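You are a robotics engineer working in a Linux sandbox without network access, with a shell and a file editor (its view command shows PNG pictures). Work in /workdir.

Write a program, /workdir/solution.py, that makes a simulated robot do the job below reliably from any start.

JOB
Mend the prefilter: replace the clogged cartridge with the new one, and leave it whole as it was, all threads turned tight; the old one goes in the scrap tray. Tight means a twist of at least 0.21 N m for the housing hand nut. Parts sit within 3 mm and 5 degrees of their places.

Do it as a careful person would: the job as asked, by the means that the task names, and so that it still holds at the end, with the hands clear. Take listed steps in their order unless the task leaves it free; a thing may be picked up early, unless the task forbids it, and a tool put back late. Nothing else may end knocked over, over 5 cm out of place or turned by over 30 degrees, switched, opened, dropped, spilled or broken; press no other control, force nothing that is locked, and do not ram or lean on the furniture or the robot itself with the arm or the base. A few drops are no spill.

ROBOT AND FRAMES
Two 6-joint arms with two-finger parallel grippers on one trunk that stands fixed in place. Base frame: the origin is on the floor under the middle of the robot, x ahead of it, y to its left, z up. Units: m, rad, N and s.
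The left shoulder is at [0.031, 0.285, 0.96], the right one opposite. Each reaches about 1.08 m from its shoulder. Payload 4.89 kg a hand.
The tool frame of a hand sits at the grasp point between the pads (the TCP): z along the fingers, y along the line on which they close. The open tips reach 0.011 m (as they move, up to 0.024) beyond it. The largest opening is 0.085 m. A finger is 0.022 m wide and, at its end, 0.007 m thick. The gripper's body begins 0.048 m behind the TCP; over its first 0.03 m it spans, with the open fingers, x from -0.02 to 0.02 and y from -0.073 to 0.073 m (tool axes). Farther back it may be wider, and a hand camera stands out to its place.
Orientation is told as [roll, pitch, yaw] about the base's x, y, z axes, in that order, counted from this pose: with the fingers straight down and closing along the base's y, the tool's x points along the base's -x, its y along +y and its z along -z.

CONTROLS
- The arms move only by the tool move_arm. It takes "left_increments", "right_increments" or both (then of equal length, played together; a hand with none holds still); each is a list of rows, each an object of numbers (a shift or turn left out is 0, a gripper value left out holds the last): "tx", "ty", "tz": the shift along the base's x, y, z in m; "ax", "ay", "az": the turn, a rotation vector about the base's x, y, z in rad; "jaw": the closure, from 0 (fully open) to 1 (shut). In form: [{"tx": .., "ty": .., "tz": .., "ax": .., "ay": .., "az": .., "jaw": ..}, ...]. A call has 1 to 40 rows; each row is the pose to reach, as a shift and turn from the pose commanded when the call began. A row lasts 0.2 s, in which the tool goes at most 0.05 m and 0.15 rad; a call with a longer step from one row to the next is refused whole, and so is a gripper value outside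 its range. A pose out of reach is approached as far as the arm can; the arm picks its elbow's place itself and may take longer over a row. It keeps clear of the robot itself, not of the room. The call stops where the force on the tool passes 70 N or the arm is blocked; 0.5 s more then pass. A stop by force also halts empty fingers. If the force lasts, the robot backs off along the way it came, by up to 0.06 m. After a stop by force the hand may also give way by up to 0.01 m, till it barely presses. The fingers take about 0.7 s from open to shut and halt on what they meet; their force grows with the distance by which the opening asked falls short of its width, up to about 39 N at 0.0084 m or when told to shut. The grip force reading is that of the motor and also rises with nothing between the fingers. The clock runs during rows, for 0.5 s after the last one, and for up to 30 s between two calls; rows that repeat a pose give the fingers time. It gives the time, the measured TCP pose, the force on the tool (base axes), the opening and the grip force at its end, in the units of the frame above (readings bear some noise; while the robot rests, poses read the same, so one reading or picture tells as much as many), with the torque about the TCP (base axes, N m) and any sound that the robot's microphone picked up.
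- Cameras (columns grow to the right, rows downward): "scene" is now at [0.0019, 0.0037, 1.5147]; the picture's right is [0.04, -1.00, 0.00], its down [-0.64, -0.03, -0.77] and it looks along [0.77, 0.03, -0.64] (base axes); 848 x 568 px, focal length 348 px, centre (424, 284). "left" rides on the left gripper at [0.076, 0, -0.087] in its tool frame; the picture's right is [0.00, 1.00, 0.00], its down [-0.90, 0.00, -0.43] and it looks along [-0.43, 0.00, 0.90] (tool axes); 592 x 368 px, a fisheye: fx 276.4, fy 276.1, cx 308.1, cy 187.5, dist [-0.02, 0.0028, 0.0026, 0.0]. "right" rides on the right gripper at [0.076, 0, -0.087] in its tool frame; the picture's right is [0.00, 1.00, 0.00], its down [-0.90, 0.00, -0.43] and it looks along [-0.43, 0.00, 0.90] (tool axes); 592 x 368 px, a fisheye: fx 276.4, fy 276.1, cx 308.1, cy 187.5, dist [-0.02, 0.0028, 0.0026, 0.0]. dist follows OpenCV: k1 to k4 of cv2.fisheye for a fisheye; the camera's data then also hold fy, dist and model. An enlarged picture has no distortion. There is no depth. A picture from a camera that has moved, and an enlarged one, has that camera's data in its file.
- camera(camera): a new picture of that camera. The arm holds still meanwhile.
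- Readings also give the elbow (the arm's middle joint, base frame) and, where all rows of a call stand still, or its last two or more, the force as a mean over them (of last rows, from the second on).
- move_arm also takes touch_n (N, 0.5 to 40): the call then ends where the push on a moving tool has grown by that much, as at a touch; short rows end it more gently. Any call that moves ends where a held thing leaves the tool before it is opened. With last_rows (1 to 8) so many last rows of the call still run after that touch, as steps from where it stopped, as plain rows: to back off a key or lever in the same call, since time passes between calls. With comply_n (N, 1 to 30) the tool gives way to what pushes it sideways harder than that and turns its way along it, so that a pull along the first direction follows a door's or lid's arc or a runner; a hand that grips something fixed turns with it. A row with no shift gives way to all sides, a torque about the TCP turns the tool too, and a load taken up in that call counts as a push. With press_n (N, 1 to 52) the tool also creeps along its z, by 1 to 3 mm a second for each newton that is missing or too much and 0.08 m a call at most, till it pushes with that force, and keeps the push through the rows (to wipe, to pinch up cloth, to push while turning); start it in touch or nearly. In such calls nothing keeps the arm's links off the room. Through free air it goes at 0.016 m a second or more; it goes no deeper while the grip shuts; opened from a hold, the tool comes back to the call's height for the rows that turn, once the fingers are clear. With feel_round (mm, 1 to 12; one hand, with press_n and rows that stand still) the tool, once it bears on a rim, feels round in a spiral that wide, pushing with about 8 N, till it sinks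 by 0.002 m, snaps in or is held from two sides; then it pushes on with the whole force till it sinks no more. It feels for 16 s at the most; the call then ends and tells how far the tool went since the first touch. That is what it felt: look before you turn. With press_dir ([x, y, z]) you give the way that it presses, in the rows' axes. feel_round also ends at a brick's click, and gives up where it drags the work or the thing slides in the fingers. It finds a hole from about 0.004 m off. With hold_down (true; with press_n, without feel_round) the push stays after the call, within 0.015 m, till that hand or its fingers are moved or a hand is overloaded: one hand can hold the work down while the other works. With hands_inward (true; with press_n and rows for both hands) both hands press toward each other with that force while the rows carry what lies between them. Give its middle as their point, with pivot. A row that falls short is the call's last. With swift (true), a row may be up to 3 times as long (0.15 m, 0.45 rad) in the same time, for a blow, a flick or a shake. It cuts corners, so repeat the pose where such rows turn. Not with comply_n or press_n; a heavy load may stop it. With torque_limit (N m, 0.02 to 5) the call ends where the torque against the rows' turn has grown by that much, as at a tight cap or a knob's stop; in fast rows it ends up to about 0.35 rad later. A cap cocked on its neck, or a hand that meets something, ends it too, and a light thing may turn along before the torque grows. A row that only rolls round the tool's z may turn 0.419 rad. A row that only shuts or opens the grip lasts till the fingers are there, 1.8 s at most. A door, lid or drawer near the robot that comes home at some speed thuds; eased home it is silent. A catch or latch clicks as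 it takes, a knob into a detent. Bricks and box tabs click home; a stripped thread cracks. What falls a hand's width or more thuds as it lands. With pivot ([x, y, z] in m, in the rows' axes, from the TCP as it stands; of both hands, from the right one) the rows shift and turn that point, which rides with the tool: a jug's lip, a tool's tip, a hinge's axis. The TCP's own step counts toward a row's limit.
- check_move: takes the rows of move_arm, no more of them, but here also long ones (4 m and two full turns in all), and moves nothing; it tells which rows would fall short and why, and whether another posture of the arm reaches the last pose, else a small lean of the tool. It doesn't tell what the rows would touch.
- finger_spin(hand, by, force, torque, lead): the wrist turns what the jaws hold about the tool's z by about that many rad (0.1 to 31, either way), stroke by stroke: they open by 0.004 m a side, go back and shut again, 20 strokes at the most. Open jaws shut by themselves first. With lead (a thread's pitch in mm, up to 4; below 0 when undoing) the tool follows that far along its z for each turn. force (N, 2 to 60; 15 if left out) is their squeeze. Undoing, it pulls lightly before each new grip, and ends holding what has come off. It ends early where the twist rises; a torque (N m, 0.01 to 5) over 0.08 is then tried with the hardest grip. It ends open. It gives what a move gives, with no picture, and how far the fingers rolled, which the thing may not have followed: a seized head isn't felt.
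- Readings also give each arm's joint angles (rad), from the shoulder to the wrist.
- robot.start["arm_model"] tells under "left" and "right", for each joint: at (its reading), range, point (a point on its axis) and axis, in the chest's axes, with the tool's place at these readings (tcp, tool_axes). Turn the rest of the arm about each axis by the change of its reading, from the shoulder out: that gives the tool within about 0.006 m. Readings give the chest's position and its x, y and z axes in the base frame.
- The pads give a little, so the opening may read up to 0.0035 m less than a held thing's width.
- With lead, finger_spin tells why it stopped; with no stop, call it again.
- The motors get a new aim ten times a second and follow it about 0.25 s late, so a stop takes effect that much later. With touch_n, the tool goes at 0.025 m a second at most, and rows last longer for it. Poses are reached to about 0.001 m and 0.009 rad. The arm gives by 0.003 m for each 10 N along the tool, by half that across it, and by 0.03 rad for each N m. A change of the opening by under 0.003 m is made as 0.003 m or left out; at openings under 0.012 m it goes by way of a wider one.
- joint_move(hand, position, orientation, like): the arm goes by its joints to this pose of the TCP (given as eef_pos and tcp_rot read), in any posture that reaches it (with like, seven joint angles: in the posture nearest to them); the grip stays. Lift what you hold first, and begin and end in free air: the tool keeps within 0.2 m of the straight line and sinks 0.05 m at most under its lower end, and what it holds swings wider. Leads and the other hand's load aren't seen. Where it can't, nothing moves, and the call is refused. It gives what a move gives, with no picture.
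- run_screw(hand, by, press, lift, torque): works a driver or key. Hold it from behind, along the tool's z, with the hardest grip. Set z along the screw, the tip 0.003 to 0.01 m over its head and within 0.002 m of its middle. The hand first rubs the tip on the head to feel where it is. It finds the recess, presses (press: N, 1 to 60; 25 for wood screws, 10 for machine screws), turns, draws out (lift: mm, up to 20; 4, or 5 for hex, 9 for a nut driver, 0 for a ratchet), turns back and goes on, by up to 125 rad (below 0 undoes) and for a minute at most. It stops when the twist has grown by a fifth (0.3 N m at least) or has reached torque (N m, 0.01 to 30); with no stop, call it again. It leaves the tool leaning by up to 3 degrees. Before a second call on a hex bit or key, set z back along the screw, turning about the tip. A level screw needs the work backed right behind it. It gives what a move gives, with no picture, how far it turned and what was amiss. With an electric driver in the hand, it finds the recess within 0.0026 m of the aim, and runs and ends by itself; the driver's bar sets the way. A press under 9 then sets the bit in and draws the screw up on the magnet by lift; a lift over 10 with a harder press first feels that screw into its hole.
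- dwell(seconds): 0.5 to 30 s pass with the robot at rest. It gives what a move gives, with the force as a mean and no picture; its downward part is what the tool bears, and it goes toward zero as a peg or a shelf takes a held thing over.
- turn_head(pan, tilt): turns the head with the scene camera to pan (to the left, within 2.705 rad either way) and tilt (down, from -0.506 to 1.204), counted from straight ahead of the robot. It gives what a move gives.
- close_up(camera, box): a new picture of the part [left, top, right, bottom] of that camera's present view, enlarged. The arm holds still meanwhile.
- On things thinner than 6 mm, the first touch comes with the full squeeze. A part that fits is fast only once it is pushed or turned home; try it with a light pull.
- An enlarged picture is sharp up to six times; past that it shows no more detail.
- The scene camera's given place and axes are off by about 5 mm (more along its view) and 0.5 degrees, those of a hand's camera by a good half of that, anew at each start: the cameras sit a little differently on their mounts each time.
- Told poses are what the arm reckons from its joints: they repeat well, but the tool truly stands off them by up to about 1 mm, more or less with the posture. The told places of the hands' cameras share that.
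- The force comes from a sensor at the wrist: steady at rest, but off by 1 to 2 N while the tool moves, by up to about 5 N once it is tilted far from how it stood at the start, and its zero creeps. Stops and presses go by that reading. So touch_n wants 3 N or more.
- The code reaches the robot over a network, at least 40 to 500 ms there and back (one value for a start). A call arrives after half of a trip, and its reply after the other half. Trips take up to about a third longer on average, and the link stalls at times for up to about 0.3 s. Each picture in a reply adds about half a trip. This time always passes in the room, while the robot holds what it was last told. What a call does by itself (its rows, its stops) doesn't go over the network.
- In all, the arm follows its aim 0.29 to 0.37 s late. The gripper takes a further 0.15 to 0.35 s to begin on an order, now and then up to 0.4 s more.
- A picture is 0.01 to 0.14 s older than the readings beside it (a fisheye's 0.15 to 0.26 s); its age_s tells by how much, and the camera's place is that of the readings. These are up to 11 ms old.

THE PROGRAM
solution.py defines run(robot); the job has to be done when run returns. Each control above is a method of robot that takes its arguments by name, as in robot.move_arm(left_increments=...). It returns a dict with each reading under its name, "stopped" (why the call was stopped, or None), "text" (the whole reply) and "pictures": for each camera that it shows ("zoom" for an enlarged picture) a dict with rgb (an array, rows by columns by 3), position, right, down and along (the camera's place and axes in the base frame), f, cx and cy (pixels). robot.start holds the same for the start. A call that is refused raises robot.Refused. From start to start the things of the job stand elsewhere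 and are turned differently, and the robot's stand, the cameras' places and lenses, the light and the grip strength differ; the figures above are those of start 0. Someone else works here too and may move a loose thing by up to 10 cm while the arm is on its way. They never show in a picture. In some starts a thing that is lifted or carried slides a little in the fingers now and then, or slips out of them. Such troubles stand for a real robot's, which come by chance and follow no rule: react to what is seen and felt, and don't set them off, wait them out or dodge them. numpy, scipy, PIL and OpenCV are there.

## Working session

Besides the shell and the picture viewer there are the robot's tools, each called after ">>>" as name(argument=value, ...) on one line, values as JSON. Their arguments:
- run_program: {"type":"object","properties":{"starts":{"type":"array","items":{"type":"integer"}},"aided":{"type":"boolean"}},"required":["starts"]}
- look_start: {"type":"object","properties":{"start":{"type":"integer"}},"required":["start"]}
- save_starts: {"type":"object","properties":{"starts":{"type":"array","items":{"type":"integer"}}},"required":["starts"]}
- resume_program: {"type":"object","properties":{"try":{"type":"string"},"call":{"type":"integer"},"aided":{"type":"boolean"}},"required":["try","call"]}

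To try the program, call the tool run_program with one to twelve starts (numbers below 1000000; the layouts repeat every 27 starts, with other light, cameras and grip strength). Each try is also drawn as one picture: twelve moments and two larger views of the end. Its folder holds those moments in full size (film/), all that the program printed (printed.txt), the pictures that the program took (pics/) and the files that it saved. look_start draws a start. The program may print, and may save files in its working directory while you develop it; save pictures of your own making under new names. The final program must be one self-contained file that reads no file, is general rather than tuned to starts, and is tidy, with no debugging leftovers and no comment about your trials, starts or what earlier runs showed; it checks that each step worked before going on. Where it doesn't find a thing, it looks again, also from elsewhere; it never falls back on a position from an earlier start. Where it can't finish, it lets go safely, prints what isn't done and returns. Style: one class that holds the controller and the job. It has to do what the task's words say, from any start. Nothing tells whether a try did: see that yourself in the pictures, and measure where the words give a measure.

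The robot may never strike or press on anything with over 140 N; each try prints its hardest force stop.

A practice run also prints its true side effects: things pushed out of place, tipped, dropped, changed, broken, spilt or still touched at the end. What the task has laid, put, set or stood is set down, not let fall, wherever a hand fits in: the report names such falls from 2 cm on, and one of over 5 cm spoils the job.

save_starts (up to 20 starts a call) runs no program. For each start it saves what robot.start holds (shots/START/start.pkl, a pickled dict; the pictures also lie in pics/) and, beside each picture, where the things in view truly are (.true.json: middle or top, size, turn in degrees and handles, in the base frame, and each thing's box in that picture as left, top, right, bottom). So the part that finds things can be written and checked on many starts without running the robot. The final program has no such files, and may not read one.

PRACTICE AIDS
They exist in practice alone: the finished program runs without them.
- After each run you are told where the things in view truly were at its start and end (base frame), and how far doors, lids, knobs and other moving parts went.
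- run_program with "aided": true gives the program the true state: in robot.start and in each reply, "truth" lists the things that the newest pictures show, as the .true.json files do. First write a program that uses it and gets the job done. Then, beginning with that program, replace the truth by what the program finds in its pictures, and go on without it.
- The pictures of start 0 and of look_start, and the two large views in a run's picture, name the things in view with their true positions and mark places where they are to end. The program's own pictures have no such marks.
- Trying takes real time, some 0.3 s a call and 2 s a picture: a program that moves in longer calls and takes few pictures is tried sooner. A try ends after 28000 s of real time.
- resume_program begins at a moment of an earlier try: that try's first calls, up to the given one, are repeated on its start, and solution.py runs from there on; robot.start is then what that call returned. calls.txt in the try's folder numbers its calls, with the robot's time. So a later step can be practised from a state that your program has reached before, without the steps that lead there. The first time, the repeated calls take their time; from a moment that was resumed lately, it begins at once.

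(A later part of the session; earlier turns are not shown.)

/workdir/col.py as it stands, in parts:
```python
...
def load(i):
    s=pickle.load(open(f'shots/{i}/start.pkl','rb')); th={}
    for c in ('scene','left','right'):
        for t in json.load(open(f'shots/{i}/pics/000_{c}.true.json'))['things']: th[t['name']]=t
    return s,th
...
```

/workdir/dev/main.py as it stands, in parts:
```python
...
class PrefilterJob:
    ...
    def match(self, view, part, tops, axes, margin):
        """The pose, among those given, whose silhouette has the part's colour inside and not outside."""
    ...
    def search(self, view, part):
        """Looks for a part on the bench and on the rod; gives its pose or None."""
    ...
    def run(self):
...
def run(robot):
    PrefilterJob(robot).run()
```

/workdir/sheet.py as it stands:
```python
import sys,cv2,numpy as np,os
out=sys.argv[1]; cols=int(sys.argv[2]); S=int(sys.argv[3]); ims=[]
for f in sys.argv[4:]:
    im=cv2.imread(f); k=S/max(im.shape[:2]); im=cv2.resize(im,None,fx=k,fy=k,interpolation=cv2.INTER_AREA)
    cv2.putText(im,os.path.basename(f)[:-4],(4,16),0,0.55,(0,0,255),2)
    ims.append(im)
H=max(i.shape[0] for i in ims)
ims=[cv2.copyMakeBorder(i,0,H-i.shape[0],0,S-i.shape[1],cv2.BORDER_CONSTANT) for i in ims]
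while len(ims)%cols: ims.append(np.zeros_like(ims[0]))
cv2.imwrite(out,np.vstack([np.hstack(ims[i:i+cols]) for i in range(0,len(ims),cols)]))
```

```bash
cd /workdir && for s in 5 3; do echo == $s; grep -A3 "inspect>look\|inspect_hold>look\|calibrate\|Could not\|Done" runs/012_start$s/printed.txt | grep "fit \|calibrate\|Could\|Done\|inspect" | cut -c1-150 | head -75; done; ls runs/012_start5/pics | head -20; ls runs/012_start5
```

```text
== 5
#9  find_filter>inspect>look close_up {'camera': 'left','box': [247,161,354,267]}
     fit hand nut [0.8542, 0.0899, 0.8707] axis [0.0, 0.0] sup 0.59 moved [-0.7, 0.8, -2.4] ERR [4.2, -0.1, -0.3] tilt 0
#12  find_filter>inspect>look close_up {'camera': 'left','box': [217,127,380,283]}
     fit hand nut [0.8505, 0.088, 0.8727] axis [0.0, 0.0] sup 0.59 moved [0.8, 4.1, 3.4] ERR [0.5, -2.0, 1.7] tilt 0
#15  find_filter>inspect>look close_up {'camera': 'left','box': [218,127,381,283]}
     fit hand nut [0.8503, 0.0922, 0.8738] axis [0.0, 0.0] sup 0.75 moved [0.7, 0.7, -1.5] ERR [0.3, 2.2, 2.8] tilt 0
     calibrate ('left', True) [0.56, 3.11, -1.81] base [0.8504, 0.0901, 0.7398]
     calibrate ('scene', False) [6.98, -9.62, -2.42] base [0.8504, 0.0901, 0.7398]
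Done: find the filter
#25  approach>inspect>look close_up {'camera': 'left','box': [200,108,396,295]}
     fit hand nut [0.8511, 0.0903, 0.8697] axis [0.0, 0.0] sup 0.64 moved [-3.3, 2.2, 2.9] ERR [1.1, 0.3, -1.3] tilt 0
#28  approach>inspect>look close_up {'camera': 'left','box': [217,156,386,311]}
     fit hand nut [0.8491, 0.0906, 0.879] axis [0.0, 0.0] sup 0.34 moved [-4.3, 2.6, 8.2] ERR [-0.9, 0.6, 8.0] tilt 0
#61  carry>inspect_hold>look close_up {'camera': 'left','box': [216,162,390,309]}
     fit hand nut [0.7442, 0.09, 0.8948] axis [-0.4, 0.022] sup 0.29 moved [6.0, -0.8, -11.4] ERR [-6.8, 0.0, -8.2] tilt 0
Done: undo the hand nut
#72  approach>inspect>look close_up {'camera': 'right','box': [183,5,446,261]}
     fit housing [0.8491, 0.0908, 0.8521] axis [0.0, 0.0] sup 0.66 moved [-3.3, -1.3, 0.3] ERR [-0.9, 0.8, 0.1] tilt 0
     calibrate ('right', False) [1.29, -0.24, -0.75] base [0.8504, 0.0901, 0.7398]
#75  approach>inspect>look close_up {'camera': 'right','box': [180,58,452,332]}
     fit housing [0.8504, 0.089, 0.8514] axis [0.0, 0.0] sup 0.46 moved [-6.0, -3.1, 2.6] ERR [0.4, -1.0, -0.6] tilt 0
     calibrate ('right', False) [0.36, -0.94, -0.95] base [0.8504, 0.0901, 0.7398]
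#80  carry>inspect_hold>look close_up {'camera': 'right','box': [170,47,485,336]}
     fit housing [0.7819, -0.1358, 0.9614] axis [-0.095, -0.041] sup 0.33 moved [4.7, 1.7, 0.1] ERR [-4.1, -1.8, -0.6] tilt 0
Done: take the housing off
#91  approach>inspect>look close_up {'camera': 'left','box': [192,23,400,234]}
     fit clogged cartridge [0.8475, 0.0916, 0.8414] axis [0.0, 0.0] sup 0.59 moved [-2.9, 1.6, -0.4] ERR [-2.5, 1.6, 3.4] tilt 0
#94  approach>inspect>look close_up {'camera': 'left','box': [184,93,400,322]}
     fit clogged cartridge [0.8501, 0.0902, 0.8456] axis [0.0, 0.0] sup 0.34 moved [-0.3, 1.1, 1.2] ERR [0.1, 0.2, 7.6] tilt 0
     calibrate ('left', False) [0.54, 8.62, -7.29] base [0.8504, 0.0901, 0.7398]
#99  carry>inspect_hold>look close_up {'camera': 'left','box': [160,94,439,326]}
     fit clogged cartridge [0.8256, 0.357, 0.9417] axis [0.152, -0.016] sup 0.52 moved [2.0, 0.5, -0.7] ERR [6.6, -0.0, -6.3] tilt 0
Done: put the clogged cartridge in the scrap tray
#110  approach>inspect>look close_up {'camera': 'left','box': [178,36,402,264]}
     fit new cartridge [0.7581, 0.203, 0.7982] axis [0.0, 0.0] sup 0.80 moved [3.7, -2.1, -5.6] ERR [-0.9, 1.0, -5.8] tilt 0
#113  approach>inspect>look close_up {'camera': 'left','box': [187,96,396,321]}
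     fit new cartridge [0.7584, 0.2029, 0.797] axis [0.0, 0.0] sup 0.75 moved [-0.7, -0.0, 1.9] ERR [-0.6, 0.9, -7.0] tilt 0
#119  carry>inspect_hold>look close_up {'camera': 'left','box': [157,73,416,328]}
     fit new cartridge [0.8448, 0.0918, 0.9576] axis [0.033, -0.012] sup 0.24 moved [3.7, -1.4, -2.4] ERR [-6.2, 2.8, 2.6] tilt 0
#126  put_on>inspect>look close_up {'camera': 'left','box': [220,38,381,211]}
     fit new cartridge [0.8481, 0.0913, 0.8335] axis [0.0, 0.0] sup 0.58 moved [-4.3, 1.2, 0.7] ERR [-1.9, 1.3, -4.5] tilt 0
Could not yet fit the new cartridge: the check afterwards failed
#133  approach>inspect>look close_up {'camera': 'left','box': [191,23,399,235]}
     fit new cartridge [0.8485, 0.0913, 0.8334] axis [0.0, 0.0] sup 0.64 moved [0.1, -0.8, -4.4] ERR [-1.5, 1.3, -4.6] tilt 0
#136  approach>inspect>look close_up {'camera': 'left','box': [184,93,401,322]}
     fit new cartridge [0.8495, 0.0904, 0.8311] axis [0.0, 0.0] sup 0.54 moved [-2.9, 1.3, -0.2] ERR [-0.5, 0.4, -6.9] tilt 0
     calibrate ('left', False) [0.47, 3.04, -3.51] base [0.8504, 0.0901, 0.7398]
Could not yet fit the new cartridge: the left arm was stopped: stopped in row 5 (left hand): the held thing left the tool; the commanded pose is now t
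#146  approach>inspect>look close_up {'camera': 'left','box': [190,24,398,236]}
     fit new cartridge [0.8488, 0.0913, 0.8402] axis [0.0, 0.0] sup 0.64 moved [-3.6, 1.3, 0.4] ERR [-1.2, 1.3, 2.2] tilt 0
#149  approach>inspect>look close_up {'camera': 'left','box': [183,94,400,323]}
     fit new cartridge [0.85, 0.0906, 0.8464] axis [0.0, 0.0] sup 0.49 moved [-4.5, 1.5, 3.2] ERR [-0.0, 0.6, 8.4] tilt 0
     calibrate ('left', False) [0.84, 8.9, -9.77] base [0.8504, 0.0901, 0.7398]
#156  carry>inspect_hold>look close_up {'camera': 'left','box': [157,72,416,327]}
     fit new cartridge [0.8562, 0.0884, 0.94] axis [0.112, -0.045] sup 0.59 moved [1.3, -0.1, -0.1] ERR [6.2, -1.6, -8.0] tilt 0
#163  put_on>inspect>look close_up {'camera': 'left','box': [214,27,384,209]}
     fit new cartridge [0.8499, 0.0901, 0.831] axis [0.0, 0.0] sup 0.63 moved [0.5, 0.0, -3.8] ERR [-0.1, 0.1, -7.0] tilt 0
Could not yet fit the new cartridge: the check afterwards failed
#170  approach>inspect>look close_up {'camera': 'left','box': [191,23,398,235]}
     fit new cartridge [0.8489, 0.0904, 0.8313] axis [0.0, 0.0] sup 0.73 moved [0.5, 0.3, -2.5] ERR [-1.1, 0.4, -6.7] tilt 0
#173  approach>inspect>look close_up {'camera': 'left','box': [184,95,400,324]}
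     fit new cartridge [0.8579, 0.0876, 0.8271] axis [0.0, 0.0] sup 0.31 moved [1.5, 0.5, -2.2] ERR [7.9, -2.4, -10.9] tilt 0
#180  carry>inspect_hold>look close_up {'camera': 'left','box': [158,73,418,329]}
     fit new cartridge [0.8521, 0.0901, 0.9514] axis [0.048, -0.011] sup 0.52 moved [0.7, -0.9, -6.0] ERR [2.1, -0.9, -7.6] tilt 0
#188  put_on>inspect>look close_up {'camera': 'left','box': [219,36,380,209]}
     fit new cartridge [0.8491, 0.0908, 0.8316] axis [0.0, 0.0] sup 0.62 moved [-1.3, 1.8, 0.8] ERR [-0.9, 0.8, -6.4] tilt 0
Could not yet fit the new cartridge: the check afterwards failed
#195  approach>inspect>look close_up {'camera': 'left','box': [193,24,399,235]}
     fit new cartridge [0.8487, 0.0909, 0.8316] axis [0.0, 0.0] sup 0.72 moved [-1.7, 0.8, -2.2] ERR [-1.3, 0.9, -6.4] tilt 0
#198  approach>inspect>look close_up {'camera': 'left','box': [184,92,401,323]}
     fit new cartridge [0.85, 0.0901, 0.8293] axis [0.0, 0.0] sup 0.59 moved [-6.4, 3.0, 1.7] ERR [-0.0, 0.1, -8.7] tilt 0
#203  carry>inspect_hold>look close_up {'camera': 'left','box': [158,75,415,329]}
     fit new cartridge [0.852, 0.0896, 0.9562] axis [0.036, -0.015] sup 0.49 moved [5.3, -2.1, -2.8] ERR [2.0, -0.4, -0.8] tilt 0
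#210  put_on>inspect>look close_up {'camera': 'left','box': [217,37,383,216]}
     fit new cartridge [0.8501, 0.0901, 0.831] axis [0.0, 0.0] sup 0.60 moved [-2.3, 0.1, 1.2] ERR [0.1, 0.1, -7.0] tilt 0
== 3
#9  find_filter>inspect>look close_up {'camera': 'right','box': [264,176,367,277]}
     fit hand nut [0.8479, -0.0568, 0.8698] axis [0.0, 0.0] sup 0.71 moved [2.8, -0.3, -3.6] ERR [-2.1, 3.2, -1.2] tilt 0
#12  find_filter>inspect>look close_up {'camera': 'right','box': [230,129,394,286]}
     fit hand nut [0.8528, -0.0584, 0.8681] axis [0.0, 0.0] sup 0.60 moved [2.0, -1.6, -3.2] ERR [2.8, 1.6, -2.9] tilt 0
#15  find_filter>inspect>look close_up {'camera': 'right','box': [230,128,396,286]}
     fit hand nut [0.847, -0.0612, 0.8686] axis [0.0, 0.0] sup 0.59 moved [-0.9, 0.2, 3.3] ERR [-3.0, -1.2, -2.4] tilt 0
     calibrate ('right', True) [3.19, -1.8, 2.52] base [0.8499, -0.0598, 0.7406]
     calibrate ('scene', False) [-1.9, 8.08, -3.8] base [0.8499, -0.0598, 0.7406]
Done: find the filter
#25  approach>inspect>look close_up {'camera': 'right','box': [212,111,410,298]}
     fit hand nut [0.8496, -0.0597, 0.8719] axis [0.0, 0.0] sup 0.64 moved [3.7, 2.1, -5.7] ERR [-0.4, 0.3, 0.9] tilt 0
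#28  approach>inspect>look close_up {'camera': 'right','box': [226,160,395,314]}
     fit hand nut [0.8496, -0.0602, 0.8722] axis [0.0, 0.0] sup 0.51 moved [-1.3, -0.4, -1.8] ERR [-0.4, -0.2, 1.2] tilt 0
#62  carry>inspect_hold>look close_up {'camera': 'right','box': [226,153,404,317]}
     fit hand nut [0.8207, -0.2423, 0.9015] axis [-0.031, -0.005] sup 0.44 moved [-3.1, -0.1, 3.4] ERR [2.7, 1.7, -3.5] tilt 0
Could not yet undo the hand nut: the hand nut does not come to stand where it should
Done: undo the hand nut
#73  approach>inspect>look close_up {'camera': 'right','box': [193,12,447,260]}
     fit housing [0.8488, -0.0602, 0.8534] axis [0.0, 0.0] sup 0.79 moved [-1.1, -0.4, 0.8] ERR [-1.2, -0.2, 1.4] tilt 0
     calibrate ('right', False) [3.28, -2.02, 1.09] base [0.8499, -0.0598, 0.7406]
#76  approach>inspect>look close_up {'camera': 'right','box': [190,64,456,331]}
     fit housing [0.8499, -0.0599, 0.8524] axis [0.0, 0.0] sup 0.54 moved [-4.0, -1.1, -1.2] ERR [-0.1, 0.1, 0.4] tilt 0
     calibrate ('right', False) [3.2, -2.18, 1.15] base [0.8499, -0.0598, 0.7406]
#81  carry>inspect_hold>look close_up {'camera': 'right','box': [146,34,462,340]}
     fit housing [0.7354, -0.0389, 0.9613] axis [-0.044, -0.047] sup 0.71 moved [2.8, 2.3, -1.2] ERR [-2.6, -1.9, 0.3] tilt 0
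Done: take the housing off
#92  approach>inspect>look close_up {'camera': 'left','box': [191,20,407,238]}
     fit clogged cartridge [0.8502, -0.058, 0.8411] axis [0.0, 0.0] sup 0.78 moved [-1.7, 1.8, 4.5] ERR [0.2, 2.0, 3.1] tilt 0
#95  approach>inspect>look close_up {'camera': 'left','box': [185,88,409,324]}
     fit clogged cartridge [0.8514, -0.0587, 0.8388] axis [0.0, 0.0] sup 0.66 moved [-3.5, 2.1, 3.7] ERR [1.4, 1.3, 0.8] tilt 0
     calibrate ('left', False) [1.75, 0.6, 0.42] base [0.8499, -0.0598, 0.7406]
#100  carry>inspect_hold>look close_up {'camera': 'left','box': [157,80,413,328]}
     fit clogged cartridge [0.8623, 0.173, 0.9485] axis [0.078, -0.017] sup 0.64 moved [2.8, -0.9, -2.0] ERR [4.3, -1.0, 0.5] tilt 0
Done: put the clogged cartridge in the scrap tray
#111  approach>inspect>look close_up {'camera': 'right','box': [176,29,416,271]}
     fit new cartridge [0.7462, -0.1113, 0.8065] axis [0.0, 0.0] sup 0.63 moved [2.3, 3.5, -4.1] ERR [-0.8, -0.3, 2.5] tilt 0
#114  approach>inspect>look close_up {'camera': 'right','box': [183,91,408,326]}
     fit new cartridge [0.7466, -0.1116, 0.8055] axis [0.0, 0.0] sup 0.66 moved [-0.6, -1.3, -1.1] ERR [-0.4, -0.6, 1.5] tilt 0
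#119  carry>inspect_hold>look close_up {'camera': 'right','box': [194,75,453,331]}
     fit new cartridge [0.855, -0.057, 0.9484] axis [0.112, 0.046] sup 0.54 moved [1.9, 0.7, -1.6] ERR [5.0, 2.0, 1.4] tilt 0
#126  put_on>inspect>look close_up {'camera': 'right','box': [228,37,395,217]}
     fit new cartridge [0.8471, -0.0608, 0.8419] axis [0.0, 0.0] sup 0.68 moved [-3.8, -2.0, 0.3] ERR [-2.9, -0.8, 3.9] tilt 0
Could not yet fit the new cartridge: the check afterwards failed
#133  approach>inspect>look close_up {'camera': 'right','box': [212,25,420,238]}
     fit new cartridge [0.8469, -0.0608, 0.8421] axis [0.0, 0.0] sup 0.69 moved [-3.0, -1.0, -0.5] ERR [-3.1, -0.8, 4.1] tilt 0
#136  approach>inspect>look close_up {'camera': 'right','box': [208,94,426,325]}
     fit new cartridge [0.8482, -0.0602, 0.8474] axis [0.0, 0.0] sup 0.50 moved [1.3, 1.6, -0.7] ERR [-1.8, -0.2, 9.4] tilt 0
     calibrate ('right', False) [3.59, 3.18, -6.07] base [0.8499, -0.0598, 0.7406]
#142  carry>inspect_hold>look close_up {'camera': 'right','box': [193,75,452,331]}
     fit new cartridge [0.8484, -0.0606, 0.9364] axis [-0.052, -0.032] sup 0.76 moved [-1.4, -0.9, -1.0] ERR [-0.6, -0.6, -8.6] tilt 3
#148  put_on>inspect>look close_up {'camera': 'right','box': [229,47,391,219]}
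     fit new cartridge [0.8486, -0.0606, 0.8332] axis [0.0, 0.0] sup 0.63 moved [-3.3, -1.8, 2.6] ERR [-1.4, -0.6, -4.8] tilt 0
Could not yet fit the new cartridge: the check afterwards failed
#155  approach>inspect>look close_up {'camera': 'right','box': [212,24,421,238]}
     fit new cartridge [0.8488, -0.0602, 0.8333] axis [0.0, 0.0] sup 0.70 moved [-1.1, -0.4, -3.3] ERR [-1.2, -0.2, -4.7] tilt 0
#158  approach>inspect>look close_up {'camera': 'right','box': [210,96,427,326]}
     fit new cartridge [0.8506, -0.0596, 0.8338] axis [0.0, 0.0] sup 0.33 moved [-1.3, -0.8, 1.5] ERR [0.6, 0.4, -4.2] tilt 0
#163  carry>inspect_hold>look close_up {'camera': 'right','box': [194,74,454,330]}
     fit new cartridge [0.8571, -0.0568, 0.9454] axis [0.137, 0.074] sup 0.52 moved [-0.7, -0.9, -0.1] ERR [7.1, 3.2, -7.6] tilt 1
#172  put_on>inspect>look close_up {'camera': 'right','box': [226,33,396,215]}
     fit new cartridge [0.8497, -0.06, 0.8329] axis [0.0, 0.0] sup 0.65 moved [-2.2, -1.2, -1.7] ERR [-0.3, -1.0, -5.1] tilt 0
Could not yet fit the new cartridge: the check afterwards failed
#179  approach>inspect>look close_up {'camera': 'right','box': [211,24,420,238]}
     fit new cartridge [0.8493, -0.0599, 0.833] axis [0.0, 0.0] sup 0.68 moved [-0.6, -0.1, -3.6] ERR [-0.7, -0.9, -5.0] tilt 0
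#182  approach>inspect>look close_up {'camera': 'right','box': [210,93,428,323]}
     fit new cartridge [0.8508, -0.0595, 0.8343] axis [0.0, 0.0] sup 0.36 moved [-2.1, -0.7, 2.2] ERR [0.8, -0.5, -3.7] tilt 0
#188  carry>inspect_hold>look close_up {'camera': 'right','box': [193,74,452,330]}
     fit new cartridge [0.8553, -0.0589, 0.9442] axis [0.076, 0.035] sup 0.56 moved [0.2, -0.5, 0.6] ERR [5.3, 2.1, -7.8] tilt 0
#195  put_on>inspect>look close_up {'camera': 'right','box': [228,39,396,219]}
     fit new cartridge [0.8493, -0.0607, 0.8329] axis [0.0, 0.0] sup 0.66 moved [-3.6, -1.9, 0.3] ERR [-0.7, -0.7, -5.1] tilt 0
Could not yet fit the new cartridge: the check afterwards failed
#202  approach>inspect>look close_up {'camera': 'right','box': [212,26,421,238]}
     fit new cartridge [0.8491, -0.0607, 0.833] axis [0.0, 0.0] sup 0.69 moved [-2.8, -0.9, -1.6] ERR [-0.9, -0.7, -5.0] tilt 0
#205  approach>inspect>look close_up {'camera': 'right','box': [210,93,427,323]}
     fit new cartridge [0.8511, -0.0602, 0.8345] axis [0.0, 0.0] sup 0.38 moved [-0.8, -0.5, 1.5] ERR [1.1, -0.2, -3.5] tilt 0
000_left.json
000_left.png
000_right.json
000_right.png
000_scene.json
000_scene.png
005_scene.json
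005_scene.png
006_zoom.json
006_zoom.png
010_left.json
010_left.png
011_zoom.json
011_zoom.png
014_zoom.json
014_zoom.png
018_zoom.json
018_zoom.png
026_zoom.json
026_zoom.png
calls.txt
film
film.png
pics
printed.txt
solution.py
```

```bash
cd /workdir && cat > dev/data.py <<'E'
"""Collect (picture, part, context, truth) from aided dev logs."""
import re, glob, json, os, cv2, numpy as np
def loadpic(f):
    v={k:(np.array(x) if isinstance(x,list) and k!='dist' else x) for k,x in json.load(open(f+'.json')).items()}
    v['rgb']=cv2.imread(f+'.png')[...,::-1].copy(); return v
def cases(run):
    pics=sorted(f[:-4] for f in glob.glob(run+'/pics/*.png') if not os.path.basename(f).startswith('000'))
    out=[]; k=-1; last=None
    for l in open(run+'/printed.txt'):
        if l.startswith('#'):
            m=re.search(r' ([LR]) p(\[.*?\]) r(\[.*?\])',l)
            if m: last=(m.group(1),np.array(eval(m.group(2))),np.array(eval(m.group(3))))
            if ' close_up {' in l or ' camera {' in l:
                k+=1; ctx=l.split()[1]; cam=re.search(r"'camera': '(\w+)'",l).group(1); n=int(l.split()[0][1:])
        m=re.match(r'\s+fit (.*?) (\[.*?\]) axis (\[.*?\]).*ERR (\[.*?\]) tilt (\S+)',l)
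        if m:
            tr=np.round(np.array(eval(m.group(2)))-np.array(eval(m.group(4)))/1e3,3)
            out.append(dict(pic=pics[k],call=n,ctx=ctx,cam=cam,part=m.group(1),truth=tr,tilt=float(m.group(5)),pose=last,run=run))
    return out
E
python3 - <<'E'
import sys; sys.path.insert(0,'dev')
from data import *
sel={'runs/012_start5':[28,61,75,80,94,99,119,126,149],'runs/012_start3':[62,136],'runs/012_start0':[283]}
fs=[]
for r,ns in sel.items():
    for c in cases(r):
        if c['call'] in ns: fs.append(c['pic']+'.png')
import subprocess; subprocess.run(['python3','sheet.py','v/s1.png','4','480']+fs); print(fs)
E
grep -n -B8 -A12 "held thing left" runs/012_start5/printed.txt | cut -c1-200 | head -50
```

```text
['runs/012_start5/pics/035_zoom.png', 'runs/012_start5/pics/082_zoom.png', 'runs/012_start5/pics/099_zoom.png', 'runs/012_start5/pics/105_zoom.png', 'runs/012_start5/pics/122_zoom.png', 'runs/012_start5/pics/127_zoom.png', 'runs/012_start5/pics/150_zoom.png', 'runs/012_start5/pics/158_zoom.png', 'runs/012_start5/pics/183_zoom.png', 'runs/012_start3/pics/083_zoom.png', 'runs/012_start3/pics/169_zoom.png', 'runs/012_start0/pics/331_zoom.png']
216-#134 278.7 pick>approach>go L p[0.85,0.0912,0.9074] r[-0.003,-0.384,-0.393] F[0.1,0.2,0.4] Tz0.02 w0.0607
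217-#135 283.0 pick>approach>feel_to L p[0.8503,0.0899,0.8231] r[-0.003,-0.384,-0.393] F[0.4,-0.5,-0.1] Tz0.07 w0.0607
218-#136  approach>inspect>look close_up {'camera': 'left','box': [184,93,401,322]}
219-     match new cartridge [0.8524, 0.0891, 0.8314] [0.0, 0.0, 1.0] score 0.75 err [2.4, -0.9, -6.6]
220-     fit new cartridge [0.8495, 0.0904, 0.8311] axis [0.0, 0.0] sup 0.54 moved [-2.9, 1.3, -0.2] ERR [-0.5, 0.4, -6.9] tilt 0
221-     calibrate ('left', False) [0.47, 3.04, -3.51] base [0.8504, 0.0901, 0.7398]
222-#137 284.5 pick>approach>go L p[0.8507,0.0896,0.8281] r[0.002,-0.374,-0.394] F[0.2,0.3,-0.1] Tz0.01 w0.0607
223-#138 286.7 put_on>pick>set_jaws L p[0.8507,0.0896,0.8281] r[0.002,-0.374,-0.394] F[0.4,-0.2,0.0] Tz0.04 w0.0428
224:#139 288.2 pick>rise>go L p[0.8504,0.0898,0.9303] r[0.001,-0.377,-0.395] F[0.3,-0.2,-0.1] Tz0.03 w0.0 STOP stopped in row 5 (left hand): the held thing left the tool; the commanded pose is now the
225:Could not yet fit the new cartridge: the left arm was stopped: stopped in row 5 (left hand): the held thing left the tool; the commanded pose is now the measured one
226-#140 289.7 let_go>set_jaws L p[0.8504,0.0898,0.9306] r[0.001,-0.377,-0.395] F[-0.1,-0.2,-0.1] Tz0.03 w0.0161
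227-#141 293.8 rest>travel>go L p[0.5096,0.3899,1.1197] r[-0.003,0.0,-0.001] F[0.4,-0.2,0.5] Tz0.0 w0.0161
228-#142  survey>overview>look close_up {'camera': 'scene','box': [171,225,598,349]}
229-     tray True [0.82, 0.356, 0.77] [0.133, 0.158] [0.812, 0.357, 0.755] pipes [0.01, -1.0, 0.0]
230-     match hand nut [0.7484, 0.0901, 0.7588] [0.0, 0.0, 1.0] score 0.94 err [-2.6, 0.1, -0.2]
231-     match housing [0.7904, -0.1349, 0.8178] [0.0, 0.0, 1.0] score 0.92 err [5.4, 0.1, -0.2]
232-     match clogged cartridge [0.8474, 0.3631, 0.8038] [0.0, 0.0, 1.0] score 0.78 err [23.4, 8.1, -4.2]
233-     match new cartridge [0.8504, 0.0901, 0.8438] [0.0, 0.0, 1.0] score 0.83 err [0.4, 0.1, 5.8]
234-#143 296.4 pick>approach>set_jaws L p[0.5098,0.3898,1.1197] r[-0.003,0.0,-0.001] F[0.4,-0.2,0.9] Tz0.0 w0.0604
235-#144 300.6 approach>travel>go L p[0.8509,0.0897,0.9223] r[0.003,-0.377,-0.398] F[0.2,0.5,0.4] Tz0.01 w0.0604
236-#145 302.1 pick>approach>feel_to L p[0.8504,0.0907,0.9079] r[0.003,-0.379,-0.398] F[0.4,-0.2,0.5] Tz0.05 w0.0604
237-#146  approach>inspect>look close_up {'camera': 'left','box': [190,24,398,236]}
```

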